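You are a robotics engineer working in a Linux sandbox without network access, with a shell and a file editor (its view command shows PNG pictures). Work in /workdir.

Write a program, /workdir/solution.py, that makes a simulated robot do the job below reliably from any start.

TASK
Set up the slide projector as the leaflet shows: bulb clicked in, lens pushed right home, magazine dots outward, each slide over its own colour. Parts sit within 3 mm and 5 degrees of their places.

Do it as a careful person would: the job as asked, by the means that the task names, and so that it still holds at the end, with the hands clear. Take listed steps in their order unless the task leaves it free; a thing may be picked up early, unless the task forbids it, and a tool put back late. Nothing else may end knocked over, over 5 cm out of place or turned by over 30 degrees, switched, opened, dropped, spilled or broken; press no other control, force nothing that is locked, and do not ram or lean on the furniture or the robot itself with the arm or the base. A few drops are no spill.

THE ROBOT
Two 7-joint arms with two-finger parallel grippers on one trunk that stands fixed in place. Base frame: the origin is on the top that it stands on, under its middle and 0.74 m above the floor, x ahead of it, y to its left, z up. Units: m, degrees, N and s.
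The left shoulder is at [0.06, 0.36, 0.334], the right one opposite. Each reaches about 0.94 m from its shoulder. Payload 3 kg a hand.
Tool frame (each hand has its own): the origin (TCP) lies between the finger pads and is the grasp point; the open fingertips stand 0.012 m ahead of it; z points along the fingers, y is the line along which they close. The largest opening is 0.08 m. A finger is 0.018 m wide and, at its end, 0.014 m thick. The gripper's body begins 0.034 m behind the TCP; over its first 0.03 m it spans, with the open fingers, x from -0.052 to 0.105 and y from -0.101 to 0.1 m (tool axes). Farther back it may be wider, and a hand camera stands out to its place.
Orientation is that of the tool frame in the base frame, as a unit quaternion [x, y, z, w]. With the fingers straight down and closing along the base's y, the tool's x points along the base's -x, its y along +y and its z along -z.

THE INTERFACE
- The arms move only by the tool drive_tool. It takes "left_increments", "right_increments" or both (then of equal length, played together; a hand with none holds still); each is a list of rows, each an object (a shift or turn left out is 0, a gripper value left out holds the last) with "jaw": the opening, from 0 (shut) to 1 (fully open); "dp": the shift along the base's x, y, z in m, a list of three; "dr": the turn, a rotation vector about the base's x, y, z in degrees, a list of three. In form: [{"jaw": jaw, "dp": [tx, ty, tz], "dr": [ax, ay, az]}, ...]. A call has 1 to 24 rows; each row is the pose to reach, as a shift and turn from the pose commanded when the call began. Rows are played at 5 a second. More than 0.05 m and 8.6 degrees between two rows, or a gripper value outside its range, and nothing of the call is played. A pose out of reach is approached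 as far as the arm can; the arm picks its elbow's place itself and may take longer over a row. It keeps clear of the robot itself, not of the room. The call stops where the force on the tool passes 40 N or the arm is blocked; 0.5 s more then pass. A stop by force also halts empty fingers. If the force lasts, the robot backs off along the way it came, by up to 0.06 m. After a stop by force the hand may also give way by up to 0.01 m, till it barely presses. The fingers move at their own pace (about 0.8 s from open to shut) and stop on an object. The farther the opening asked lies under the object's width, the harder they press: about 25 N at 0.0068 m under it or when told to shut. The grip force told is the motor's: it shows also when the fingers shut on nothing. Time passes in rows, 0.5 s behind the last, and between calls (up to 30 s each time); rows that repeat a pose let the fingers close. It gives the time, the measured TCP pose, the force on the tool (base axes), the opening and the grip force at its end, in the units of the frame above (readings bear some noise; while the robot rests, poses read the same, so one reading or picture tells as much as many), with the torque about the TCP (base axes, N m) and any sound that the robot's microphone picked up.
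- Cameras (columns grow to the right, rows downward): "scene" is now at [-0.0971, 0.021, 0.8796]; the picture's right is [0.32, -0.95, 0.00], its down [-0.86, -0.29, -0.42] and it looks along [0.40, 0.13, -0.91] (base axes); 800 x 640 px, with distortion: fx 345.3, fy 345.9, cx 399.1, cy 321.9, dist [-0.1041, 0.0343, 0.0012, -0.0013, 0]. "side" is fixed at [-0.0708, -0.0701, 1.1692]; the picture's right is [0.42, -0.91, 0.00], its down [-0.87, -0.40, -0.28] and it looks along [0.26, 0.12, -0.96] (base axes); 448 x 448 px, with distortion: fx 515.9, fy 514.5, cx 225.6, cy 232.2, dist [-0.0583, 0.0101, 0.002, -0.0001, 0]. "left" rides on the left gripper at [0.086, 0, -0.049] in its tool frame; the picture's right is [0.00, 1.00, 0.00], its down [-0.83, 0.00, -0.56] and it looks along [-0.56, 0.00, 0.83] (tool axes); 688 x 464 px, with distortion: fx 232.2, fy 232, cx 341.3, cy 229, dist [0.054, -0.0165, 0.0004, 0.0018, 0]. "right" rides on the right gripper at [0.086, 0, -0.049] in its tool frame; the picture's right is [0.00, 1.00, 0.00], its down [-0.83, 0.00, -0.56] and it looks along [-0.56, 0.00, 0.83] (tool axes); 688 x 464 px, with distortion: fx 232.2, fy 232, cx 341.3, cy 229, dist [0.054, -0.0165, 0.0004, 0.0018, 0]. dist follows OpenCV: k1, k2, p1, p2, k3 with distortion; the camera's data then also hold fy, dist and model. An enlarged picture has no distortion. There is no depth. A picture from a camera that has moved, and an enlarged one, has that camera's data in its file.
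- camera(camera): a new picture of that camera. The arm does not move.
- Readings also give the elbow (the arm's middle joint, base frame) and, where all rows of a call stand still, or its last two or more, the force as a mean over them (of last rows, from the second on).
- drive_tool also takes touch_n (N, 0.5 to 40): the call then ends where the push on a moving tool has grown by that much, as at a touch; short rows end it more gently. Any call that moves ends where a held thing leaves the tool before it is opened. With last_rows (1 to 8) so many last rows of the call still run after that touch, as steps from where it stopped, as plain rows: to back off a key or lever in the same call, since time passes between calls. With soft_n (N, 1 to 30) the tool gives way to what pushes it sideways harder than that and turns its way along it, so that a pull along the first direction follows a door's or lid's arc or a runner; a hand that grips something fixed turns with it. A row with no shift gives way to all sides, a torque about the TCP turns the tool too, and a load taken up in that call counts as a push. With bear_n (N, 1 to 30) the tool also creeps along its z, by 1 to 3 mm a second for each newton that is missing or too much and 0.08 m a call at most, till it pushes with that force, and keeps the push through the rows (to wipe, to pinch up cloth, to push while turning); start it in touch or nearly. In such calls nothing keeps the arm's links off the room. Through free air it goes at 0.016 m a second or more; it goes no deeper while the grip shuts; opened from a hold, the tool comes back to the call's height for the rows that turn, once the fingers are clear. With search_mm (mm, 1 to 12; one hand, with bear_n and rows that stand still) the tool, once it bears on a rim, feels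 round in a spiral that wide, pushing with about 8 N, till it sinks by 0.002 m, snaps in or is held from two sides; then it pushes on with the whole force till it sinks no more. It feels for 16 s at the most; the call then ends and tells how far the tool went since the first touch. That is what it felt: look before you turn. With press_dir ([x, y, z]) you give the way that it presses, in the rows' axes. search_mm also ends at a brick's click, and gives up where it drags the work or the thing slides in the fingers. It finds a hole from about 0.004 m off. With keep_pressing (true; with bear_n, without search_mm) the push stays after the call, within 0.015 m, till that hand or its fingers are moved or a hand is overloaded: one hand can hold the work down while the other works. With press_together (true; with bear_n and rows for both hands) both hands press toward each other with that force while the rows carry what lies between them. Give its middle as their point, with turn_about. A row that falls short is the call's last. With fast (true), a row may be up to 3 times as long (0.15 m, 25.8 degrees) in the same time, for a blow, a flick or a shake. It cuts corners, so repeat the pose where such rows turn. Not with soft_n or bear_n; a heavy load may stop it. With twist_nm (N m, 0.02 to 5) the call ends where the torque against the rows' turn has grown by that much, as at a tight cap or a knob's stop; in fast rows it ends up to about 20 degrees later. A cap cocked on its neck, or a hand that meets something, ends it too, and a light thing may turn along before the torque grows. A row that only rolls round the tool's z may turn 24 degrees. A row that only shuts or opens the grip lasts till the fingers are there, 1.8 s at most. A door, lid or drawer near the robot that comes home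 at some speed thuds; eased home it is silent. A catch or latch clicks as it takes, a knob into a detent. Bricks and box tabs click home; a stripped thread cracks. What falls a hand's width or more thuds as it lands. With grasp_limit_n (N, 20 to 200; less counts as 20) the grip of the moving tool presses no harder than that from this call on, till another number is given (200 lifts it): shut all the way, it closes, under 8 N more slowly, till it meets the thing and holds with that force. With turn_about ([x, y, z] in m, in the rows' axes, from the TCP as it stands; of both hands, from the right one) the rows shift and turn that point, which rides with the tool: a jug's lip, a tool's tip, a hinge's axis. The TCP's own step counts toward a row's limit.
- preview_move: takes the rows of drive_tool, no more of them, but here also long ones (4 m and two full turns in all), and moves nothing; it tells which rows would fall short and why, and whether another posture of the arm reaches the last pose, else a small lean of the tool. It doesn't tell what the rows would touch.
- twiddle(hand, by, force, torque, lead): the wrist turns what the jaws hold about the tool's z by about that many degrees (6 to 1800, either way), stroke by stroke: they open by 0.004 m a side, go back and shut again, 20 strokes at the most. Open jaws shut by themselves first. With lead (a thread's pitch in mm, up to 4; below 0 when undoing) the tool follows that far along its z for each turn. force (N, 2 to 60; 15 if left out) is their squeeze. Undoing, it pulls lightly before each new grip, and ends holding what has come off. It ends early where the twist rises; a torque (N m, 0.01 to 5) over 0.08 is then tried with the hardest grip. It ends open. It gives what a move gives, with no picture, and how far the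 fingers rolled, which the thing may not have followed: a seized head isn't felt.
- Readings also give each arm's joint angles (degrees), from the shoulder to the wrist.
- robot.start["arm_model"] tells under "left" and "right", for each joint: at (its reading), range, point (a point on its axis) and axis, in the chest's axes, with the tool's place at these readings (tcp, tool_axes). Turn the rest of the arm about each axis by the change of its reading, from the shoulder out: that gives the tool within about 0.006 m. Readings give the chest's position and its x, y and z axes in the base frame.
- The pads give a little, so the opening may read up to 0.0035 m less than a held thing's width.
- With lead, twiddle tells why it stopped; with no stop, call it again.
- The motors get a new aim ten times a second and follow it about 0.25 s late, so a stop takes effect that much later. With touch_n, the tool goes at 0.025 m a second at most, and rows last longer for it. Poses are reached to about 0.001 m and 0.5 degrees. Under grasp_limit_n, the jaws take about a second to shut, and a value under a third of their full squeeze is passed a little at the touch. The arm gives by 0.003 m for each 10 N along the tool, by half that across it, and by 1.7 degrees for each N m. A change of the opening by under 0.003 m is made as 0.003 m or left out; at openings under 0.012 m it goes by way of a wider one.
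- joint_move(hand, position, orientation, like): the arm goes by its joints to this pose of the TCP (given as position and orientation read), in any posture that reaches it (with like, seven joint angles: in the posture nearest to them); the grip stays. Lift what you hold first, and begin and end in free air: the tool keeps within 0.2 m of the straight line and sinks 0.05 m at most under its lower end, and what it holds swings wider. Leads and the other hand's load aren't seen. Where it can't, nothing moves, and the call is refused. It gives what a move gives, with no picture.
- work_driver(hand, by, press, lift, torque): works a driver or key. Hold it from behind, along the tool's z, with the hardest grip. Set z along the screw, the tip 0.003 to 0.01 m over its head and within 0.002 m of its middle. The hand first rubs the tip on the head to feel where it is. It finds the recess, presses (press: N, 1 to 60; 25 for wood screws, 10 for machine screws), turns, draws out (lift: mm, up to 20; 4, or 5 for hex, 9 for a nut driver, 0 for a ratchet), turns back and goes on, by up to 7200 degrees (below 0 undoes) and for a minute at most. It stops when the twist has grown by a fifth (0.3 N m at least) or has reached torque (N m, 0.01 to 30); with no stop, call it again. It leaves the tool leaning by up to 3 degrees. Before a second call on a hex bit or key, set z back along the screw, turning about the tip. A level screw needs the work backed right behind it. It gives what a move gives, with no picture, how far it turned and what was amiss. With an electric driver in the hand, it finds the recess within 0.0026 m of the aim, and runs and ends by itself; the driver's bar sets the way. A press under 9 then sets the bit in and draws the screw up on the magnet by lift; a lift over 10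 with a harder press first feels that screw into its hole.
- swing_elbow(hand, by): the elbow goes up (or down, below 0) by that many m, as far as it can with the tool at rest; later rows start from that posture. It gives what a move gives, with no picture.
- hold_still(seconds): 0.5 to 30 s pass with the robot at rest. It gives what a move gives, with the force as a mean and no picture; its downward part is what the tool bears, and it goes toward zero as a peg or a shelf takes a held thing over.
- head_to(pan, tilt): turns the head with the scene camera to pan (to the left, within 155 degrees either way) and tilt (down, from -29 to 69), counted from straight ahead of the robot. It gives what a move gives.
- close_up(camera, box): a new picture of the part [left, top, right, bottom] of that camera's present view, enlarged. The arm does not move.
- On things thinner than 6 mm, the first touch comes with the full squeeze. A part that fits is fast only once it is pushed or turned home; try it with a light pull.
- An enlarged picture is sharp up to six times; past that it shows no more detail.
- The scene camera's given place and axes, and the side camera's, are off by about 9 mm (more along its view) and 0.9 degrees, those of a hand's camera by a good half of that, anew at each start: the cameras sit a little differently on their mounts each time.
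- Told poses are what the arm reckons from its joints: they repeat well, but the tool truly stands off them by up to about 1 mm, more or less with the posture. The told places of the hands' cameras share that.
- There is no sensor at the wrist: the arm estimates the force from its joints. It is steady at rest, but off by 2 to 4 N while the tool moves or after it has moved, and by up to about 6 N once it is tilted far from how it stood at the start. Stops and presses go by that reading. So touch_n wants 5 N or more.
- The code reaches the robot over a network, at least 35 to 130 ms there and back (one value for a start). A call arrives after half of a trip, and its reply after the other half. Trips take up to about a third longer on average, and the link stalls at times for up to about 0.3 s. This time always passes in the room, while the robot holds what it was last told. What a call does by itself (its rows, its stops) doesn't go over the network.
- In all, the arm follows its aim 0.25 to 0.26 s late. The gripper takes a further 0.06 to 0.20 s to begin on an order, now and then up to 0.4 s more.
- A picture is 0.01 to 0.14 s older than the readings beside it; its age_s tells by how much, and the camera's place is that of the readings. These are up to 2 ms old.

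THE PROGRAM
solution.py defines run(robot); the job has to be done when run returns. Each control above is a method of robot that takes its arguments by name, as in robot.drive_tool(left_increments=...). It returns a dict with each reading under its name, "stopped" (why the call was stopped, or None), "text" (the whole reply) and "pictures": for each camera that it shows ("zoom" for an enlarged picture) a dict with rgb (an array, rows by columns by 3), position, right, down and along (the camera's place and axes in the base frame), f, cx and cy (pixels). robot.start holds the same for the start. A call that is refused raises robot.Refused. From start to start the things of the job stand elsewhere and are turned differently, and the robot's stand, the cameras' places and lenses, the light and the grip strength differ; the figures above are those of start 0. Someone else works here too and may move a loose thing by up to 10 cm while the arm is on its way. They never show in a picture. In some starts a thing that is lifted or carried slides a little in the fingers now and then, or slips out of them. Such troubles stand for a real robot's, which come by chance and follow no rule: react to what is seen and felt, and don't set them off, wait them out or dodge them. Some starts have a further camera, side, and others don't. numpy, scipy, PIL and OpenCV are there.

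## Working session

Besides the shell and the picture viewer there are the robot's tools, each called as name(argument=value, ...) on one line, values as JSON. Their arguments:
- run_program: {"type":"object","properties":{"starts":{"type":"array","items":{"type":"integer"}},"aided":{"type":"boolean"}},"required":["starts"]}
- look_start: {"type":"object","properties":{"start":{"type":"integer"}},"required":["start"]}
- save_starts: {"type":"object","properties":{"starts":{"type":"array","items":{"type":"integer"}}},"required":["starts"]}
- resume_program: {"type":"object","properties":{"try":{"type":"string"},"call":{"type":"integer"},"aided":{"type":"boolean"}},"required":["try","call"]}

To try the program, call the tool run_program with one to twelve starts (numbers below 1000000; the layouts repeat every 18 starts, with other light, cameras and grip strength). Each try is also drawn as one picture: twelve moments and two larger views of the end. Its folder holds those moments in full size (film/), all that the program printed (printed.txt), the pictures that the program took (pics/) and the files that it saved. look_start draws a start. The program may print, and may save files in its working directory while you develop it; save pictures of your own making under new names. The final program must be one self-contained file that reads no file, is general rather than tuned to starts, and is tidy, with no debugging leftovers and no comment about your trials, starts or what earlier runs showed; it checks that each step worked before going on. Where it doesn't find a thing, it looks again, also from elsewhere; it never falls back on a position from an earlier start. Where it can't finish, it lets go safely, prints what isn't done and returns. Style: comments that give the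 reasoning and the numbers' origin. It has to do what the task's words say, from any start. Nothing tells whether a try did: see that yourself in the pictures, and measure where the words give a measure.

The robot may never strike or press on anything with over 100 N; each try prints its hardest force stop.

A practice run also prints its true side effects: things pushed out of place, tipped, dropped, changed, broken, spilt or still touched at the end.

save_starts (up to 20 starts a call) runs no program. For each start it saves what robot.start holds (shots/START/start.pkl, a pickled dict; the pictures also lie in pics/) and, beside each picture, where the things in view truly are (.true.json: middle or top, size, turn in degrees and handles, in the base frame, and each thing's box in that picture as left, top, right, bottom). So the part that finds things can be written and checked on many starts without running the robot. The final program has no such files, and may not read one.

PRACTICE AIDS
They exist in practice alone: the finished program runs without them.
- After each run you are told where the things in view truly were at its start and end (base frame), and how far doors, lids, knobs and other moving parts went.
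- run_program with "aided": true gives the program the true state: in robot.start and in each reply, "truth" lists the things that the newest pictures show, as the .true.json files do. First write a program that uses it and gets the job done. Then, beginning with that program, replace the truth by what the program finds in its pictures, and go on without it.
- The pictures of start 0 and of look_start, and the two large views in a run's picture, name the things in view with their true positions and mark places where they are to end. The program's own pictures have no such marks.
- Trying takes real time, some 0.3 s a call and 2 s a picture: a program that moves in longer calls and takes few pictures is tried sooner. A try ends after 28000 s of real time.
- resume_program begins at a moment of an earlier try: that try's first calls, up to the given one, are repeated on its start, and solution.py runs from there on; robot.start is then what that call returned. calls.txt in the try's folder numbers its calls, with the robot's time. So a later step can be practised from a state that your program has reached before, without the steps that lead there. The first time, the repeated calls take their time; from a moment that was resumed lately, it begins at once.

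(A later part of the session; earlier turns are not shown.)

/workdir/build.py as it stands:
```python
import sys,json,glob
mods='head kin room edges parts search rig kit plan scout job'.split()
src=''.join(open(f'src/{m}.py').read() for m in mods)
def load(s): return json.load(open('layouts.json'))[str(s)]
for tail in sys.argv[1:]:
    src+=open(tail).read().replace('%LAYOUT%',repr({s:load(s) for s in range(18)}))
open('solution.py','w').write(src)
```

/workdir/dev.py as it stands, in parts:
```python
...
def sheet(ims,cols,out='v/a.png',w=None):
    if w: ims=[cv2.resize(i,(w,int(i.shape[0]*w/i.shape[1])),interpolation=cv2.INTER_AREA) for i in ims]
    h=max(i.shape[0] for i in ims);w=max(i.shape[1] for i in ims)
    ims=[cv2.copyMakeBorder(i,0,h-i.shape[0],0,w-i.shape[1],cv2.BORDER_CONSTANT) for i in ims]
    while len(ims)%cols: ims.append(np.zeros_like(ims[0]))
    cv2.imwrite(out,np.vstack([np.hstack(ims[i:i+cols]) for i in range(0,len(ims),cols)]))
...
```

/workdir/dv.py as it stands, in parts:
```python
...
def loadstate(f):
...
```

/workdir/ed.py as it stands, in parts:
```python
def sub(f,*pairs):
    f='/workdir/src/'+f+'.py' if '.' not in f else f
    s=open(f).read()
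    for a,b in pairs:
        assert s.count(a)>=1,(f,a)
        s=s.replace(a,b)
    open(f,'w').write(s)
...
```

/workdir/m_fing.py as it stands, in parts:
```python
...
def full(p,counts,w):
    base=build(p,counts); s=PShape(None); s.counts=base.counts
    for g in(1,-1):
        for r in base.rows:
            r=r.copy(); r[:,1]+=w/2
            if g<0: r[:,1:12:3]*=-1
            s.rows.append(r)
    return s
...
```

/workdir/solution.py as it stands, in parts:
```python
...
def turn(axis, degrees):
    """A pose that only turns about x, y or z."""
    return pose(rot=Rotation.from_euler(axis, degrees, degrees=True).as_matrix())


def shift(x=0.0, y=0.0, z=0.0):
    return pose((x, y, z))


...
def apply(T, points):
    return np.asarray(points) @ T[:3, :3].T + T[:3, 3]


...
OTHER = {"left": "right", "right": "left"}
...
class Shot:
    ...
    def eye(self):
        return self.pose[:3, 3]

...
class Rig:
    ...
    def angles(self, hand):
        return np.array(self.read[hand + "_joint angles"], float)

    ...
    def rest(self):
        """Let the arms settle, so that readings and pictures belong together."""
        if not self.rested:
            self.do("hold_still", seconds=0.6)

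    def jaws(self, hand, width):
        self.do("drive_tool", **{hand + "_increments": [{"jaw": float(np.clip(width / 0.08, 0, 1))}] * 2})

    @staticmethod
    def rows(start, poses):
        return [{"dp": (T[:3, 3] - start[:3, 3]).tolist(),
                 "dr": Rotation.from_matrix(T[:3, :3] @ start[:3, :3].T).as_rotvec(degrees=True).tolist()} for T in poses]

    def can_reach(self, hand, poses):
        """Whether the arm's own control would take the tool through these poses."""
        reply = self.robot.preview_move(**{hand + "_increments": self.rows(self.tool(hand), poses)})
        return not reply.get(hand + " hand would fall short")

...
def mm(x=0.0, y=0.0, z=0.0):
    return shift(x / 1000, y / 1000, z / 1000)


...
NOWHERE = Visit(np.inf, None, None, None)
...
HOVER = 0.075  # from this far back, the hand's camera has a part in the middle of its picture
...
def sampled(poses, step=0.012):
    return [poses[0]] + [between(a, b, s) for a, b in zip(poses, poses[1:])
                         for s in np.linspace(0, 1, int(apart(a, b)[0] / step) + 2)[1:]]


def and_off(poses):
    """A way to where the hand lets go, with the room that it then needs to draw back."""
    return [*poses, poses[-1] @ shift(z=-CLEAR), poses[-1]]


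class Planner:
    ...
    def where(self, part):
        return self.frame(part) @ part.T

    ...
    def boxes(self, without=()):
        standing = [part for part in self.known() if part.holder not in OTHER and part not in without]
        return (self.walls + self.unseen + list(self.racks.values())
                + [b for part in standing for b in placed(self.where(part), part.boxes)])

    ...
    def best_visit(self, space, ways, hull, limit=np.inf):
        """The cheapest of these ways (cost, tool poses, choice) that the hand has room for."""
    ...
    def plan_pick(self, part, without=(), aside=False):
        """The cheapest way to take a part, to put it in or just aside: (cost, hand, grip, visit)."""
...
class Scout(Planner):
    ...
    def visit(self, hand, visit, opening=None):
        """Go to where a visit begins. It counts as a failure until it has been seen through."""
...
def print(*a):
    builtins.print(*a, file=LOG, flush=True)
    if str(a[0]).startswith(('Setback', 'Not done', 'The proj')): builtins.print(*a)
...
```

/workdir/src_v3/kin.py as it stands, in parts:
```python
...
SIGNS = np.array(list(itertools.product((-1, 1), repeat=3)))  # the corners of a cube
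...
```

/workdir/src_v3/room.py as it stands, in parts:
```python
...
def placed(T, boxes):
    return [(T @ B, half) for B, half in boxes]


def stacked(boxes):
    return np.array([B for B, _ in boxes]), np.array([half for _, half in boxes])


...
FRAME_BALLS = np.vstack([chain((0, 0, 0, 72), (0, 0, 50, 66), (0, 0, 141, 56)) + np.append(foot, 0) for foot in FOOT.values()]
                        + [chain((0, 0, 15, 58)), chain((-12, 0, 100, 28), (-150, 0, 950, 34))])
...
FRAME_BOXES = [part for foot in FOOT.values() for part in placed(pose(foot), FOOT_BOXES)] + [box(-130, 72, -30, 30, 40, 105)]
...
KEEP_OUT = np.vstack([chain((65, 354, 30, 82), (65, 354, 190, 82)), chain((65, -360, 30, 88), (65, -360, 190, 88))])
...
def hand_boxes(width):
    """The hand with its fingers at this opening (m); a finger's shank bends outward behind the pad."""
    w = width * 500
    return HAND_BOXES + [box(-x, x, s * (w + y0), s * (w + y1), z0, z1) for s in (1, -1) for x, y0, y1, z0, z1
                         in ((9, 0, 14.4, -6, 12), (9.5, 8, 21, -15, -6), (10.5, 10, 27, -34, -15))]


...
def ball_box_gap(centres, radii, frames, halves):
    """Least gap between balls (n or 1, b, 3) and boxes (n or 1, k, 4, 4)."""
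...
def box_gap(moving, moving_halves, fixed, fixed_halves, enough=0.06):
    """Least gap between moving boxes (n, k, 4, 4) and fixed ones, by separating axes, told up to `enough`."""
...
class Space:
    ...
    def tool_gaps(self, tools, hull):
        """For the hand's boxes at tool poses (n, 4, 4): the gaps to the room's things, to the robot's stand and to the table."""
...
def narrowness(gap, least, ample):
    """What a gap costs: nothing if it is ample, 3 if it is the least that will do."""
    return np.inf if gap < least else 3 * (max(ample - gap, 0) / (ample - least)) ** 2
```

```bash
cd /workdir && sed -n 241,460p src/job.py; cat devtail.py dropper.py mkdrop.sh dv.py
```

```text
            push(0.012, 0.001, TOUCH)
        if feel and short() > part.slack and rig.width(hand) > 0.001:
            rig.do("drive_tool", **{hand + "_increments": [{"dp": [0, 0, 0]}] * 2}, bear_n=TOUCH, search_mm=4, press_dir=way.tolist())
            if short() < depth - 0.008 and astray() < 0.005:
                push(short() + 0.008, 0.001, TOUCH)
        for force in CLICK if part.name == "bulb" and short() < 0.009 and astray() < 0.005 else ():  # its base is 11 mm long
            if "snap" not in rig.sounds:
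                push(0.014, 0.001, force)
        if astray() < 0.005 and ("snap" in rig.sounds if part.name == "bulb" else short() < part.slack):
            return True
        rig.glide(hand, [shift(*way * (short() - depth)) @ rig.tool(hand)], 0.005)
        return False

    def put_in(self, part, visit):
        rig, hand, landing = self.rig, part.holder, visit.choice
        self.park(OTHER[hand])
        self.visit(hand, visit)
        self.check_hold(part)
        self.check_home(hand, part, False)
        way = self.entry_poses(part, landing, part.T)[:-1]
        self.move(hand, way, 0.005, touch_n=TOUCH)
        edge_on = part.edge_on()
        try:
            for feel in (False, True):
                self.check_hold(part)
                # After the other hand has looked twice, the touch may decide.
                if not part.sure or edge_on and part.alarms < 2 and not self.end_shows(part):
                    part.alarms += 1
                    raise Hitch(f"the {part.name} seems to have slipped")
                self.check_home(hand, part, True)
                if self.push_home(hand, part, landing, feel):
                    break
            else:
                raise Setback(f"the {part.name} doesn't go in")
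        except Setback:
            rig.glide(hand, way[::-1], 0.01)
            raise
        self.failures.pop()
        rig.jaws(hand, part.grip.width + part.play)
        part.holder, part.T = part.home, part.seat @ turn("z", round(yaw_of(landing)))
        part.fast, part.level, part.sure = True, False, False
        self.withdraw(hand)
        self.check_home(hand, part, True)
        if edge_on:
            self.inspect(part)
        else:
            sighting = self.measure(self.picture(hand, part, 0.006), part, [0.002] * 3 + [2] * 3, 0.006)
            if not shows(part, sighting):
                raise Setback(f"the {part.name} doesn't show in its place")
            self.note(part, sighting.T, part.home)
        if not self.sits_home(part):
            raise Setback(f"the {part.name} isn't right home")

    def sits_home(self, part):
        """Whether a part, as just measured, is in its seat; then it counts as put in.

        The seat holds a part true, so the bounds only allow for the measuring. The bulb has to have clicked.
        """
        seen = inv(self.where(part.home)) @ self.where(part)
        seat = min((part.seat @ turn("z", round(yaw_of(landing))) for _, landing in part.landings), key=lambda T: apart(T, seen)[1])
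        distance, angle = apart(seat, seen)
        part.sure = distance < 0.0035 and angle < 8 and (part.fast or part.name != "bulb")
        if part.sure:
            part.holder, part.T, part.level = part.home, seat, True
        return part.sure

    def read_dots(self, magazine):
        """The colours along the side of the magazine that is taken for its front, or None if it is bare."""
        T = self.where(magazine)
        hand = self.view(apply(T, DOTS), -T[:3, 1], 0.2, magazine)
        self.find(hand, magazine)
        shot = self.picture(hand, magazine, 0.03)
        dots = shot.project(apply(self.where(magazine), DOTS[:, None] + 0.003 * SIGNS * [1, 0, 1]))
        # Shade dims and tints all the dots alike, so only their differences count.
        shown = shot.sample(Colours(shot).channels, dots).mean(1)
        shown -= shown.mean(0)
        if shown[:, 1].std() < 0.25:  # in warmth the dots scatter by 0.8, a bare side by 0.02
            return None
        return max(itertools.permutations(COLOURS), key=lambda order: (shown * [PAINTS[colour][:3] for colour in order]).sum())

    def face_dots(self, magazine):
        """The magazine's two sides differ only by the dots; look until they have been seen."""
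        bare = []
        for _ in range(2):
            try:
                if self.read_dots(magazine):
                    return
                bare.append(magazine.T)
            except Setback:
                if magazine.T is None:
                    raise
            magazine.T = magazine.T @ HALF_TURN
        if bare:
            magazine.T = bare[-1] @ HALF_TURN  # the side that can't be seen

    def install(self, part):
        """Take a part and put it in, with changes of grip if need be."""
        if not part.home.sure:
            self.inspect(part.home)
        if part.holder not in OTHER and not (part.sure or part.level and part.holder is None):
            self.inspect(part)
            if self.sits_home(part):
                return
        if part.name == "magazine" and part.holder is None:
            self.face_dots(part)
        for changes in range(6):
            if part.holder not in OTHER:
                self.pick(part)
            self.check_hold(part)
            if not part.sure:
                self.show_side(part)
            visit = self.seat_visit(part.holder, part, part.T, part.grip.width) if part.seats_with(part.grip) else NOWHERE
            bearable = visit.cost - 3 * changes  # each change of grip makes the next one less welcome
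            rests = part.rests_with(part.grip)
            if bearable > (RELAY_COST if rests else HANDOVER_COST + 3):
                cost, *meeting = [np.inf] if rests else self.plan_handover(part)
                if cost + HANDOVER_COST < bearable:
                    self.hand_over(part, *meeting)
                    continue
                if visit.poses is None or rests:
                    self.set_down(part)
                    continue
            return self.put_in(part, visit)
        raise Setback(f"no hand can put the {part.name} in")

    def allot_slots(self, magazine):
        """Read the dots of the magazine in its tray; each slide belongs over its own colour."""
        order = self.read_dots(magazine)
        if order is None:
            magazine.T, magazine.sure = magazine.T @ HALF_TURN, False
            raise Setback("the magazine's dots don't face outward")
        for dot, colour in zip(DOTS, order):
            self.kit[colour + " slide"].seat[0, 3] = dot[0]
        self.allotted = True

    def recover(self, undisturbed):
        """See what the hands still hold, and where everything else is."""
        rig = self.rig
        rig.rest()
        for hand in OTHER:
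            for part in self.load(hand):
                part.level = part.sure = False
                if rig.width(hand) < 0.001:
                    self.lose(part)
        # A survey takes the hands out past the table's edge, which is no place for a load if it can be helped.
        if not (undisturbed and any(self.load(hand) for hand in OTHER)):
            self.survey()
        if any(part.holder in OTHER and part.grip.cost == np.inf for part in self.steps):
            self.empty_hands()

    def todo(self):
        return [part for part in self.steps if not (part.holder is part.home and part.sure)]

    def next_part(self):
        """The leaflet leaves the slides' order free, so one that is easy to get at goes first."""
        todo = self.todo()
        if todo[0].home.name != "magazine":
            return todo[0]
        for part in todo:
            if part.holder is not None:
                return part
        costs = []
        for part in todo:
            costs.append(self.plan_pick(part)[0])
            if costs[-1] < 10:
                break
        return todo[int(np.argmin(costs))]

    def prepare(self):
        """Get the arms out of the head's view, over whatever may stand there, and align the hands' cameras."""
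        self.unseen = [box(420, 800, -500, 500, 0, 268), box(50, 650, -700, 700, 0, 120)]
        self.park_both()
        for hand in OTHER:
            if not self.rig.calibrate(hand):
                raise Setback(f"the {hand} camera doesn't make out the fingers")
        self.rig.do("head_to", pan=0, tilt=66)

    def work(self, undisturbed):
        """Go on from whatever state things are in, until a last look from the head finds nothing amiss."""
        magazine = self.kit["magazine"]
        if self.table is None:
            self.prepare()
        for _ in range(3):
            self.recover(undisturbed)
            if not self.todo():
                return
            while self.todo():
                if magazine in self.todo():
                    self.allotted = False
                if self.todo()[0].home is magazine and not self.allotted:
                    self.allot_slots(magazine)
                self.install(self.next_part())

    def run(self):
        """Give up only after a dozen setbacks with no step gained."""
        setbacks, least, undisturbed = 0, len(self.steps), False
        while setbacks < 12:
            try:
                self.work(undisturbed)
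                break
            except Setback as setback:
                print(f"Setback: {setback}.")
                setbacks = setbacks + 1 if len(self.todo()) >= least else 1
                least = min(least, len(self.todo()))
                undisturbed = isinstance(setback, Hitch) and setbacks < 5
        for leave in (self.empty_hands, self.park_both):
            try:
                leave()
            except Setback as setback:
                print(f"Setback: {setback}.")
        left = ", ".join(part.name for part in self.todo())
        print(f"Not done: {left}." if left else "The projector is set up.")


def run(robot):
    Job(Rig(robot)).run()


# ================================================================ development harness
import pickle, time, sys, re
np.set_printoptions(precision=3, suppress=True, linewidth=200)
NAMES = {'slide projector': 'projector', 'condenser lens': 'condenser', 'lamp house cover': 'cover', 'projection lens': 'lens', 'slide magazine': 'magazine', 'projector bulb': 'bulb'}
import builtins
LOG = open('log.txt', 'w')
def print(*a):
    builtins.print(*a, file=LOG, flush=True)
    if str(a[0]).startswith(('Setback', 'Not done', 'The proj')): builtins.print(*a)
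COUNT = [0]; T0 = time.time()
def overlay(shot, shape, T, screens):
    im = np.ascontiguousarray(shot.rgb[..., ::-1])
    m = Marks(shape, T, shot, 0.001, screens, most=5000)
    if len(m.index):
        for p, a in zip(m.pixels, m.agreement(np.zeros(len(m.index)), 0.0005).max(1)):
            cv2.circle(im, tuple((p * 16).astype(int)), 16, (0, 255, 0) if a > 0.4 else (0, 0, 255), -1, cv2.LINE_AA, 4)
    return im
def truth_pose(t, bulb_yaw=0):
    n = NAMES.get(t['name'], t['name']); c = np.array(t['centre']); T = pose(c) @ turn('z', t['yaw'])
    if n == 'bulb': return n, pose(c) @ turn('z', bulb_yaw) @ turn('y', 90) if t['tilt'] > 45 else pose(c)
    if n == 'lens': return n, T @ turn('y', 90)
    if n in ('condenser', 'heat filter') or n.endswith(' slide'): return n, T
    return n, T @ shift(z=-t['size'][2] / 2)
_measure = Scout.measure
def measure(self, shot, part, spread, reach, axes=None, blur=0.00025, seeds=range(6)):
    who = sys._getframe(1).f_code.co_name
    r = _measure(self, shot, part, spread, reach, axes, blur, seeds)
    if who == 'confirm' and (r.share < 0.15 or shows(part, r, True)): return r
    if who != 'fitted': record(self, shot, part, self.where(part), r, spread, reach, axes, who)
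    return r
_climb = Scout.climb
def climb(self, shot, part, starts, spread, reach, blur, worth, rounds, axes=None):
    r = _climb(self, shot, part, starts, spread, reach, blur, worth, rounds, axes)
    if r[0] > 0 and (shot.size[0] < 1000 or part.last is not None) and r[1].found > 0.3: record(self, shot, part, starts[0], r[1], spread, reach, axes, 'climb%d w%.3f' % (rounds, r[0]))
    return r
Scout.climb = climb
def record(self, shot, part, T0, r, spread, reach, axes, who):
    T, found, share = r
    screens = self.screens(T0[:3, 3], part)
    COUNT[0] += 1
    name = 'f%03d_%s' % (COUNT[0], part.name.replace(' ', '_'))
    cv2.imwrite(name + '.jpg', overlay(shot, part.shape, T, screens))
    pickle.dump(dict(jpg=cv2.imencode('.jpg', shot.rgb, [1, 96])[1], f=shot.f, centre=shot.centre, pose=shot.pose, boxes=shot.boxes, balls=shot.balls, T0=T0, T=T, spread=spread, reach=reach, screens=screens, axes=axes, part=part.name, who=who, found=found, share=share), open(name + '.pkl', 'wb'))
    A = pose(T0[:3, 3]) if axes is None else axes
    D = inv(A) @ T @ inv(T0) @ A
    tr = [truth_pose(t)[1][:3, 3] for t in self.rig.read.get('truth', []) if NAMES.get(t['name'], t['name']) == part.name]
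    print('   ', name, who, 'found %.2f share %.2f' % (found, share), 'moved', (D[:3, 3] * 1000).round(1), Rotation.from_matrix(D[:3, :3]).as_rotvec(degrees=True).round(1), 'vs truth' if tr else '', ((T[:3, 3] - tr[0]) * 1000).round(1) if tr else '')
Scout.measure = measure
_do = Rig.do
SKIP = re.compile(r'^(hardest press|left_|right_|chest|head pan|time:|stops so far|(left|right) joints allow)')
SEEN = {}
def do(self, control, **a):
    try: r = _do(self, control, **a)
    except Setback as e:
        print('      > REFUSED', control, str(e)[:150]); raise
    for t in r.get('truth') or []:
        n = NAMES.get(t['name'], t['name']); c = np.array(t.get('centre', [0, 0, 0])); p = JOB[0].kit.get(n) if JOB[0] else None
        if p is not None and p.holder in OTHER: SEEN.pop(n, None); continue
        if n in SEEN and np.linalg.norm(SEEN[n][0] - c) > 0.003: print('      ! TRULY MOVED', n, ((c - SEEN[n][0]) * 1000).round(), 'between', SEEN[n][1], r.get('time'), control)
        SEEN[n] = c, r.get('time')
    if control == 'joint_move' and np.abs(self.angles(a['hand']) - a['like']).max() > 8: print('      > unlike', (self.angles(a['hand']) - a['like']).round())
    if control not in ('close_up', 'preview_move'):
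        for l in r.get('text', '').split('\n'):
            if l and not SKIP.match(l):
                print('      >', control, '%.1f' % r.get('time', 0), l.replace('the force on the tool changed by as much as was asked', 'TOUCH').replace("; the commanded pose now lies on the row's line, as far along as the tool got", '')[:200])
    return r
Rig.do = do
def show(x):
    if isinstance(x, Part): return x.name
    if isinstance(x, Visit): return 'visit %.1f %s' % (x.cost, x.angles.round() if x.poses else '')
    if isinstance(x, Grip): return 'grip w%.0f c%.1f' % (x.width * 1000, x.cost)
    if isinstance(x, (str, bool, np.bool_)) or x is None: return str(x)
    if isinstance(x, float): return '%.3g' % x
    if isinstance(x, tuple): return ' '.join(map(show, x))
    return ''
def trace(cls, name, before=True, after=None):
    f = getattr(cls, name)
    def g(self, *a, **k):
        rig = getattr(self, 'rig', self)
        if before: print('==' if name == 'install' else ' ', name, show(a), 't %.0f real %.0f' % (rig.read['time'], time.time() - T0))
        r = f(self, *a, **k)
        if after: print('  ', name, '->', after(self, r, *a))
        return r
    setattr(cls, name, g)
def surveyed(self, r):
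    tr = dict(truth_pose(t) for t in self.rig.read.get('truth', []) if 'yaw' in t)
    return '; '.join('%s %s%s' % (p.name, (self.where(p)[:3, 3] * 1000).round().astype(int), ' d%.0f' % (1000 * apart(self.where(p), tr[p.name])[0]) if p.name in tr else '') for p in self.known() if p.holder is None)
LAST = [None]
def keep(self, r):
    s = r; name = 'o%03d' % COUNT[0]
    pickle.dump(dict(jpg=cv2.imencode('.jpg', s.rgb, [1, 96])[1], f=s.f, centre=s.centre, pose=s.pose, boxes=s.boxes, balls=s.balls, truth=self.read.get('truth')), open(name + '.pkl', 'wb'))
    cv2.imwrite(name + '.jpg', np.ascontiguousarray(s.rgb[..., ::-1]))
    return self.head_aligned
for n in 'install put_in set_down hand_over clear_way recover inspect look_out show_side'.split(): trace(Job, n)
trace(Job, 'survey', True, surveyed)
trace(Rig, 'overview', False, keep)
for n in 'plan_pick read_dots'.split(): trace(Job, n, False, lambda s, r, *a: show(a[:1]) + ' ' + show(r))
trace(Rig, 'calibrate', False, lambda s, r, h: '%s %s %s' % (h, r, (s.mount[h][:3, 3] * 1000).round(1)))
trace(Job, 'grasp', False, lambda s, r, h, *a: 'width %.1f' % (s.rig.width(h) * 1000))
trace(Job, 'push_home', False, lambda s, r, h, p, l, f: '%s off %s force %s' % (r, ((inv(s.where(p.home))[:3, :3] @ (s.rig.tool(h) - s.entry_poses(p, l, p.T)[-1])[:3, 3]) * 1000).round(1), s.rig.read[h + '_force']))
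def dumpstate(job, name):
    def ref(h): return h.name if isinstance(h, Part) else h
    parts = {n: dict(T=p.T, holder=ref(p.holder), grip=tuple(p.grip) if p.grip else None, gi=([g is p.grip for g in p.grips + p.spare] + [True]).index(True), level=p.level, sure=p.sure, fast=p.fast, last=p.last, decoys=p.decoys, seat=p.seat) for n, p in job.kit.items()}
    read = {k: v for k, v in job.rig.read.items() if k != 'pictures'}
    pickle.dump(dict(parts=parts, walls=job.walls, racks={p.name: b for p, b in job.racks.items()}, bare=job.bare, failures=job.failures, area=job.area, table=job.table, read=read, mount=job.rig.mount, head=job.rig.head), open(name, 'wb'))
JOB = [None]; _init = Job.__init__
def init(self, rig): _init(self, rig); JOB[0] = self
Job.__init__ = init
def sinit(self, *a):
    Exception.__init__(self, *a)
    if JOB[0]: dumpstate(JOB[0], 's%03d.pkl' % COUNT[0])
Setback.__init__ = sinit
_end = Job.end_shows
def end_shows(self, plate):
    pic = self.picture; box_ = []
    self.picture = lambda *a: box_.append(pic(*a)) or box_[-1]
    r = _end(self, plate); del self.picture
    shot, T = box_[0], self.where(plate)
    tips = apply(T, SIGNS * plate.boxes[0][1] * [0, 1, 1]); tip = tips[np.argmin(shot.project(tips)[:, 1])]
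    beyond = unit(np.cross(shot.pose[:3, 0], tip - shot.eye)); along = np.arange(-0.005, 0.004, 0.0002)
    shown = shot.sample(shot.channels, shot.project(tip + along[:, None] * beyond)); d = np.linalg.norm((shown[4:] - shown[:-4]) * [0.4, 1, 1], axis=1); k = np.argmax(d > np.clip(0.55 * d.max(), 0.1, 0.2))
    record(self, shot, plate, T, Sighting(T, 0, 0), None, None, None, 'end %s at %.1f max %.2f' % (r, 1000 * along[2 + k + np.argmax(d[k:k + 5])], d.max()))
    return r
Job.end_shows = end_shows


# ================================================================ development: drops things on purpose
DROPS = %DROPS%
ONLY = %ONLY%
RNG = np.random.default_rng()
_swing = Rig.swing
def swing(self, hand, goal):
    job = JOB[0]; load = job.load(hand)
    if load and DROPS.get(load[0].name, 0) > 0 and RNG.random() < 0.7:
        start = self.angles(hand)
        P = link_frames(hand, start + (goal - start) * np.linspace(0, 1, 200)[:, None])[:, 7]
        keep = [0]
        for i in range(1, 200):
            d, a = apart(P[keep[-1]], P[i])
            if d > 0.04 or a > 7: keep.append(i)
        ok = [k for k in range(2, len(keep) - 1) if (P[keep[k]][:2, 3] > job.area[0] + [0.15, 0.1]).all() and (P[keep[k]][:2, 3] < job.area[1] - [0.2, 0.1]).all()]
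        if ok:
            k = ok[RNG.integers(len(ok))]
            DROPS[load[0].name] -= 1
            first = max(k - 3, 0)
            if first: _swing(self, hand, start + (goal - start) * keep[first] / 199)
            rows = self.rows(P[keep[first]], P[keep[first + 1:k + 3]])
            for r in rows[k - first - 1:]: r['jaw'] = min(self.width(hand) / 0.08 + 0.25, 1)
            print('  DROP', load[0].name, (P[keep[k]][:3, 3] * 1000).round())
            self.do('drive_tool', **{hand + '_increments': rows})
            self.jaws(hand, 0)
            job.note(load[0], job.where(load[0]), hand)
            raise Setback('dropped on purpose')
    _swing(self, hand, goal)
Rig.swing = swing
_init2 = Job.__init__
def init2(self, rig):
    _init2(self, rig)
    if ONLY: self.steps = [p for p in self.steps if p.name in ONLY]
Job.__init__ = init2
_surv = Job.survey
def surv(self):
    try: _surv(self)
    finally: print('   tilts', [(t['name'], round(t['tilt']), [round(c * 1000) for c in t['centre']]) for t in self.rig.read.get('truth', []) if NAMES.get(t['name'], t['name']) in DROPS and 'tilt' in t])
Job.survey = surv
#!/bin/bash
# usage: mkdrop.sh "{'cover':2}" "['cover']"
sed "s/%DROPS%/$1/; s/%ONLY%/$2/" dropper.py > /tmp/dropper_now.py && python3 build.py devtail.py /tmp/dropper_now.py
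from dev import *
import dev; everything(); from dev import *
exec(open('devtail.py').read().split('_measure = ')[0].replace("LOG = open('log.txt', 'w')","LOG=sys.stdout").replace('def print','def _print'))
LAY=json.load(open('layouts.json'))
def truths(d,start):
    tr=dict(truth_pose(t,t.get('azimuth',0)) for t in LAY[str(start%18)].values())
    tr.update(dict(truth_pose(t) for t in d.get('truth') or [] if 'yaw' in t and NAMES.get(t['name'],t['name'])!='bulb')); return tr
def loadstate(f):
    d=pickle.load(open(f,'rb')); rig=Rig.__new__(Rig); rig.read,rig.mount,rig.head=d['read'],d['mount'],d['head']; rig.rested=True
    J=Job(rig)
    for n,q in d['parts'].items():
        p=J.kit[n]
        for k in 'T level sure fast last decoys seat'.split(): setattr(p,k,q[k])
        p.holder=J.kit.get(q['holder'],q['holder'])
        if q['grip']: p.grip=(p.grips+p.spare+[Grip(*q['grip'])])[q['gi']]
    J.walls,J.bare,J.failures,J.area,J.table=d['walls'],d['bare'],d['failures'],d['area'],d['table']; J.racks={J.kit[n]:b for n,b in d['racks'].items()}
    return J
def gi(p,g): return ([x is g for x in p.grips+p.spare]+[True]).index(True)
```

```bash
cd /workdir && python3 build.py && wc -l solution.py && tail -5 solution.py && cp -r src src_v4
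```

```text
2494 solution.py
        print(f"Not done: {left}." if left else "The projector is set up.")


def run(robot):
    Job(Rig(robot)).run()
```

run_program(starts=[301,302,303])

```text
start 301: the program ran to its end; ended at 699 s after 442 calls; force stops 0; side effects: none; picture: runs/047_start301/film.png
truly, at the start (base frame, m): slide projector middle [0.258, -0.123, 0.059], turned 89.0 degrees; condenser lens middle [0.246, 0.115, 0.03], turned -109.0 degrees; heat filter middle [0.232, 0.074, 0.03], turned -109.0 degrees; lamp house cover middle [0.4, 0.178, 0.048], turned -105.0 degrees; projection lens middle [0.424, -0.145, 0.023], turned -112.0 degrees; slide magazine middle [0.487, -0.519, 0.014], turned -129.0 degrees; red slide middle [0.338, -0.412, 0.029], turned -67.0 degrees; white slide middle [0.296, -0.312, 0.029], turned -67.0 degrees; blue slide middle [0.352, -0.445, 0.029], turned -67.0 degrees; yellow slide middle [0.31, -0.346, 0.029], turned -67.0 degrees; green slide middle [0.324, -0.379, 0.029], turned -67.0 degrees; projector bulb middle [0.062, 0.238, 0.014], turned 115.0 degrees; leaflet middle [0.638, -0.074, 0.133], turned -85.0 degrees; slide rack middle [0.324, -0.379, 0.009], turned -67.0 degrees; lens cradle middle [0.425, -0.325, 0.008], turned -90.0 degrees
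truly, at the end (base frame, m): slide projector middle [0.258, -0.123, 0.059], turned 89.0 degrees; condenser lens middle [0.215, -0.176, 0.084], turned 89.0 degrees; heat filter middle [0.215, -0.14, 0.084], turned 89.0 degrees; lamp house cover middle [0.215, -0.177, 0.098], turned -91.0 degrees; projection lens middle [0.218, -0.047, 0.083], turned 89.0 degrees; slide magazine middle [0.313, -0.124, 0.064], turned 89.0 degrees; red slide middle [0.311, -0.168, 0.079], turned -91.0 degrees; white slide middle [0.312, -0.146, 0.079], turned 89.0 degrees; blue slide middle [0.312, -0.124, 0.079], turned -91.0 degrees; yellow slide middle [0.314, -0.102, 0.079], turned 89.0 degrees; green slide middle [0.315, -0.081, 0.079], turned 89.0 degrees; projector bulb middle [0.214, -0.215, 0.088], turned 25.0 degrees; slide rack middle [0.324, -0.379, 0.009], turned -67.0 degrees
The projector is set up.

start 302: the program ran to its end; ended at 901 s after 554 calls; force stops 0; side effects: none; picture: runs/047_start302/film.png
truly, at the start (base frame, m): slide projector middle [0.287, 0.065, 0.059], turned 178.0 degrees; condenser lens middle [0.228, 0.265, 0.03], turned -81.0 degrees; heat filter middle [0.235, 0.221, 0.03], turned -81.0 degrees; lamp house cover middle [0.401, 0.257, 0.048], turned 100.0 degrees; projection lens middle [0.415, -0.106, 0.023], turned 92.0 degrees; slide magazine middle [0.448, -0.285, 0.014], turned 93.0 degrees; red slide middle [0.168, -0.253, 0.029], turned -112.0 degrees; white slide middle [0.208, -0.152, 0.029], turned -112.0 degrees; blue slide middle [0.154, -0.286, 0.029], turned -112.0 degrees; yellow slide middle [0.194, -0.186, 0.029], turned -112.0 degrees; green slide middle [0.181, -0.219, 0.029], turned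 -112.0 degrees; projector bulb middle [0.079, 0.241, 0.014], turned 179.0 degrees; leaflet middle [0.582, 0.014, 0.133], turned -93.0 degrees; lens cradle middle [0.375, -0.175, 0.008], turned -90.0 degrees
truly, at the end (base frame, m): slide projector middle [0.287, 0.065, 0.059], turned 178.0 degrees; condenser lens middle [0.34, 0.021, 0.084], turned 178.0 degrees; heat filter middle [0.304, 0.022, 0.084], turned 178.0 degrees; lamp house cover middle [0.342, 0.021, 0.098], turned 178.0 degrees; projection lens middle [0.211, 0.026, 0.083], turned 178.0 degrees; slide magazine middle [0.29, 0.119, 0.064], turned 178.0 degrees; red slide middle [0.333, 0.119, 0.079], turned 178.0 degrees; white slide middle [0.312, 0.118, 0.079], turned 178.0 degrees; blue slide middle [0.289, 0.118, 0.079], turned 178.0 degrees; yellow slide middle [0.268, 0.12, 0.079], turned 178.0 degrees; green slide middle [0.246, 0.122, 0.079], turned 177.0 degrees; projector bulb middle [0.379, 0.019, 0.088], turned -179.0 degrees
Setback: the left arm would come too near the robot.
The projector is set up.

start 303: the program ran to its end; ended at 743 s after 474 calls; force stops 0; side effects: none; picture: runs/047_start303/film.png
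truly, at the start (base frame, m): slide projector middle [0.304, 0.12, 0.059], turned 100.0 degrees; condenser lens middle [0.333, 0.358, 0.03], turned -101.0 degrees; heat filter middle [0.325, 0.315, 0.03], turned -101.0 degrees; lamp house cover middle [0.425, 0.495, 0.048], turned -123.0 degrees; projection lens middle [0.392, -0.072, 0.023], turned 179.0 degrees; slide magazine middle [0.536, -0.259, 0.014], turned 98.0 degrees; red slide middle [0.236, -0.162, 0.029], turned -125.0 degrees; white slide middle [0.298, -0.074, 0.029], turned -125.0 degrees; blue slide middle [0.215, -0.192, 0.029], turned -125.0 degrees; yellow slide middle [0.277, -0.103, 0.029], turned -125.0 degrees; green slide middle [0.256, -0.133, 0.029], turned -125.0 degrees; projector bulb middle [0.144, 0.446, 0.014], turned -72.0 degrees; leaflet middle [0.615, 0.089, 0.133], turned -96.0 degrees; glass rack middle [0.329, 0.337, 0.01], turned -101.0 degrees; lens cradle middle [0.425, -0.125, 0.008], turned -90.0 degrees; lamp block middle [0.26, 0.445, 0.01], turned -90.0 degrees
truly, at the end (base frame, m): slide projector middle [0.303, 0.117, 0.059], turned 101.0 degrees; condenser lens middle [0.272, 0.056, 0.084], turned 101.0 degrees; heat filter middle [0.266, 0.092, 0.084], turned 101.0 degrees; lamp house cover middle [0.273, 0.056, 0.098], turned 101.0 degrees; projection lens middle [0.247, 0.182, 0.083], turned 101.0 degrees; slide magazine middle [0.357, 0.127, 0.064], turned 101.0 degrees; red slide middle [0.365, 0.084, 0.079], turned 101.0 degrees; white slide middle [0.361, 0.105, 0.079], turned 101.0 degrees; blue slide middle [0.358, 0.128, 0.079], turned 101.0 degrees; yellow slide middle [0.352, 0.149, 0.079], turned 101.0 degrees; green slide middle [0.348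, 0.171, 0.079], turned 101.0 degrees; projector bulb middle [0.28, 0.018, 0.088], turned -112.0 degrees; lamp block middle [0.26, 0.445, 0.01], turned -90.0 degrees
The projector is set up.
```

```bash
cd /workdir && cp solution.py good_v4.py && cat dev.py lg.sh && sed -n 128,150p src/room.py && python3 - <<'E'
from ed import *
sub('plan',('''    @staticmethod
    def restings(part):''','''    def plan_drag(self, part):
        """How shut fingertips draw a part out of a tight place; the choice is the hand and the part's shift."""
        T, hull, (boxes, halves) = self.where(part), hand_boxes(0), stacked(part.boxes)
        spaces = {hand: self.space(hand, [part]) for hand in OTHER}
        space, moves = spaces["left"], []
        upright = np.array([turn("z", heading) @ turn("y", 180) for heading in range(0, 360, 15)])
        for heading, length in itertools.product(upright[:, :3, 0], (0.03, 0.06, 0.1, 0.15)):
            move = shift(*heading * length)
            line, end = np.array(sampled([T, move @ T], 0.006))[:, None] @ boxes, (move @ T)[:2, 3]
            gaps = np.minimum(box_gap(line, halves, *space.room), ball_box_gap(FRAME_BALLS[None, :, :3], FRAME_BALLS[:, 3], line, halves))
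            if gaps.min() > min(gaps[0], 0.002) - 0.001 and (end > self.area[0] + 0.03).all() and (end < self.area[1] - 0.03).all():
                # At the end the open hand is to have room whichever way it is turned, and the table is to be bare.
                room = space.tool_gaps(shift(*end, 0.012) @ upright, hand_boxes(0.07))[:2].min(0)
                littered = np.linalg.norm(self.bare - end, axis=1).min(initial=0.06)
                moves.append((10 * length + 400 * np.clip(0.01 - room, 0, 0.04).mean() + 40 * littered, move))
        # The fingertips, or their lower edge if the hand leans, bear on the upper face.
        body, half = T @ boxes[0], halves[0]
        up = np.argmax(np.abs(body[2, :3]))
        spots = [spot for spot in itertools.product((-0.6, 0, 0.6), repeat=3) if spot[up] == 0]
        tools = [(2 * np.linalg.norm(spot) + (lean / 30) ** 2,
                  shift(*apply(body, half * (spot + np.eye(3)[up] * np.sign(body[2, up])))) @ down @ turn("y", lean) @ mm(9 * np.sign(lean), 0, -12))
                 for spot in spots for down in upright for lean in (0, 20, -20, 40, -40)]
        costs, tools = (np.array(column) for column in zip(*tools))
        best = NOWHERE
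        for cost, move in sorted(moves, key=lambda move: move[0])[:12]:
            gaps = np.min([space.tool_gaps(some, hull)[:2] for some in (tools, move @ tools, tools @ shift(z=-HOVER))], (0, 1))
            order = np.argsort(costs + [narrowness(gap, 0.001, 0.012) for gap in gaps])[:40]
            for hand in OTHER:
                ways = [(cost + costs[i], [tools[i] @ shift(z=-HOVER), tools[i], *and_off([move @ tools[i]])], (hand, move)) for i in order]
                best = min(best, self.best_visit(spaces[hand], ways, hull, best.cost), key=lambda visit: visit.cost)
        return best

    @staticmethod
    def restings(part):'''))
E
cat > t60.py <<'E'
from dv import *
import glob,time
for d,name in ((236,'heat filter'),(239,'yellow slide'),(242,'condenser'),(243,'condenser'),(245,'red slide'),(245,'green slide'),(246,'condenser')):
    f=sorted(glob.glob(f'runs/046_start{d}/s*.pkl'))[-1]
    J=loadstate(f); p=J.kit[name]; t=time.time(); J.failures=[]
    v=J.plan_drag(p)
    T=J.where(p)
    print(d,name,(T[:3,3]*1000).round(),'tilt',round(np.degrees(np.arccos(abs(T[2,0])))),'t %.1f'%(time.time()-t),v.cost)
    if v.poses:
        hand,move=v.choice; print('   ',hand,(move[:3,3]*1000).round(),'tool',(v.poses[1][:3,3]*1000).round(),v.poses[1][:3,2].round(2),v.angles.round())
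        p.T=move@T; print('   then',J.plan_pick(p)[:2])
E
OMP_NUM_THREADS=1 python3 t60.py
```

```text
import pickle,time,sys,json,glob,os
for f in ('head','kin','room','edges','parts','search'): exec(open(f'/workdir/src/{f}.py').read())
np.set_printoptions(precision=3,suppress=True,linewidth=200)
def draw(shot,items,scale=1,gain=1.0):
    im=cv2.resize(np.clip(shot.rgb[...,::-1]*float(gain),0,255).astype(np.uint8),None,fx=scale,fy=scale,interpolation=cv2.INTER_CUBIC)
    for shape,T in items:
        m=Marks(shape,T,shot,0.001,most=5000)
        if not len(m.index): continue
        ag=m.agreement(np.zeros(len(m.index)),0.0005).max(1)
        for p,a in zip(m.pixels,ag):
            cv2.circle(im,tuple(((p+0.5)*scale*16-8).astype(int)),16,(0,255,0) if a>0.4 else (0,0,255),-1,cv2.LINE_AA,4)
    return im
def sheet(ims,cols,out='v/a.png',w=None):
    if w: ims=[cv2.resize(i,(w,int(i.shape[0]*w/i.shape[1])),interpolation=cv2.INTER_AREA) for i in ims]
    h=max(i.shape[0] for i in ims);w=max(i.shape[1] for i in ims)
    ims=[cv2.copyMakeBorder(i,0,h-i.shape[0],0,w-i.shape[1],cv2.BORDER_CONSTANT) for i in ims]
    while len(ims)%cols: ims.append(np.zeros_like(ims[0]))
    cv2.imwrite(out,np.vstack([np.hstack(ims[i:i+cols]) for i in range(0,len(ims),cols)]))
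def loadshot(f):
    d=pickle.load(open(f,'rb')); s=Shot(dict(rgb=cv2.imdecode(d['jpg'],1),f=d['f'],cx=d['centre'][0],cy=d['centre'][1]),d['pose']); s.boxes,s.balls=d['boxes'],d['balls']; return s,d
def everything():
    for f in 'rig kit plan scout job'.split(): exec(open(f'/workdir/src/{f}.py').read(),globals())
#!/bin/bash
# lg.sh run from to
sed -n "$2,$3p" runs/$1/log.txt | sed -e 's/ (the readings are from after the stop)//; s/; the commanded pose is now the measured one//; s/  */ /g' | cut -c1-${4:-170}
    def tool_gaps(self, tools, hull):
        """For the hand's boxes at tool poses (n, 4, 4): the gaps to the room's things, to the robot's stand and to the table."""
        boxes, halves = stacked(hull)
        boxes = tools[:, None] @ boxes
        low = (boxes[..., 2, 3] - (np.abs(boxes[..., 2, :3]) * halves).sum(-1)).min(1)
        stand = ball_box_gap(FRAME_BALLS[None, :, :3], FRAME_BALLS[:, 3], boxes, halves)
        for some, more in ((np.s_[:2], 0.012), (np.s_[2:len(HAND_BOXES)], 0)):
            stand = np.minimum(stand, ball_box_gap(KEEP_OUT[None, :, :3], KEEP_OUT[:, 3] + more, boxes[:, some], halves[some]))
        return np.array([box_gap(boxes, halves, *self.room), stand, low])

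    def link_gaps(self, angles, hull):
        """Gap of the links to the room, and of the arm and hand to the robot's two arms."""
        frames = link_frames(self.hand, angles)
        centres, radii = arm_balls(frames), BALLS[:, 3]
        boxes, halves = stacked(hull)
        boxes = frames[:, 7, None] @ boxes
        far, inner, fore = BALL_LINK >= 2, BALL_LINK <= 3, BALL_LINK == 4
        outer = np.arange(len(BALLS)) >= np.argmax(fore) + 3  # the forearm's root always lies near the upper arm
        room = np.minimum(ball_box_gap(centres[:, far], radii[far], self.room[0][None], self.room[1]),
                          (centres[:, far, 2] - radii[far]).min(1))
        own = np.concatenate([centres, np.broadcast_to(radii[:, None], centres.shape[:2] + (1,))], -1)
        other = self.fixed[len(FRAME_BALLS):]
        robot = np.min([ball_gap(centres[:, far], radii[far], self.fixed),
236 heat filter [393. 144.   1.] tilt 2 t 13.4 9.323503367823152
    right [71. 71. -0.] tool [392. 144.  16.] [-0.  0. -1.] [  45.   31.   11.  115.  -10.   35. -102.]
   then (inf, None)
239 yellow slide [ 207. -199.    2.] tilt 0 t 17.2 10.89535607005806
    left [-30.   0.  -0.] tool [ 207. -199.   15.] [ 0.  0. -1.] [  59.   28.   16.  121.  -14.   33. -185.]
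   then (np.float64(24.132433125977514), 'left')
242 condenser [230. 323.   5.] tilt 1 t 7.9 inf
243 condenser [538.  39.  24.] tilt 58 t 12.9 24.744471970447407
    right [-39. 145.  -0.] tool [550.  53.  63.] [ 0.64 -0.   -0.77] [ 102.   43.  -56.  131.  -15.   -0. -104.]
   then (np.float64(4.8029146428639935), 'right')
245 red slide [158. 254.   1.] tilt 0 t 14.1 inf
245 green slide [137. 127.  -3.] tilt 1 t 10.7 inf
246 condenser [213. 152.  15.] tilt 25 t 17.1 8.466425452204318
    right [-150.    0.   -0.] tool [211. 153.  32.] [-0.  0. -1.] [  4.  52.  70. 125. -65.  55.  10.]
   then (inf, None)
```

```bash
cd /workdir && cat > topview.py <<'E'
from dv import *
def top(J,p,extra=(),size=520,span=0.26):
    c=J.where(p)[:2,3]; im=np.full((size,size,3),255,np.uint8); k=size/2/span
    px=lambda P:np.int32(np.stack([size/2-(P[...,1]-c[1])*k,size/2-(P[...,0]-c[0])*k],-1))
    def dr(b,col,fill=False):
        P=apply(b[0],SIGNS*b[1]); h=cv2.convexHull(px(P))
        if fill: cv2.fillConvexPoly(im,h,col)
        else: cv2.polylines(im,[h],True,col,1)
    for b in J.bare: cv2.circle(im,tuple(px(b)),1,(0,180,0),-1)
    for b in sorted(J.boxes([p])+FRAME_BOXES,key=lambda b:apply(b[0],SIGNS*b[1])[:,2].max()):
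        z=apply(b[0],SIGNS*b[1])[:,2].max(); g=int(max(230-z*1200,60))
        dr(b,(g,g,g),True); dr(b,(0,0,0))
    for b in FRAME_BALLS:
        if b[2]<0.1: cv2.circle(im,tuple(px(b[:3])),int(b[3]*k),(0,0,0),1)
    for b in KEEP_OUT: cv2.circle(im,tuple(px(b[:3])),int(b[3]*k),(255,0,255),1)
    for b in placed(J.where(p),p.boxes): dr(b,(0,0,255))
    for b in extra: dr(b,(255,0,0))
    return im
E
cat > t61.py <<'E'
from topview import *
ims=[]
for d,name in ((236,'heat filter'),(239,'yellow slide'),(242,'condenser'),(243,'condenser'),(245,'red slide'),(246,'condenser')):
    f=sorted(glob.glob(f'runs/046_start{d}/s*.pkl'))[-1]
    J=loadstate(f); p=J.kit[name]; print(d,len(J.failures),len(J.bare),J.area)
    ims.append(top(J,p))
sheet(ims,3)
E
OMP_NUM_THREADS=1 python3 t61.py
```

```text
236 2 263 (array([-0.03 , -0.474]), array([0.74, 0.8 ]))
239 4 474 (array([-0.03 , -0.677]), array([0.748, 0.678]))
242 1 321 (array([-0.026, -0.477]), array([0.745, 0.8  ]))
243 1 398 (array([-0.03 , -0.674]), array([0.743, 0.679]))
245 4 481 (array([-0.03 , -0.475]), array([0.761, 0.8  ]))
246 1 302 (array([-0.03 , -0.677]), array([0.744, 0.672]))
```

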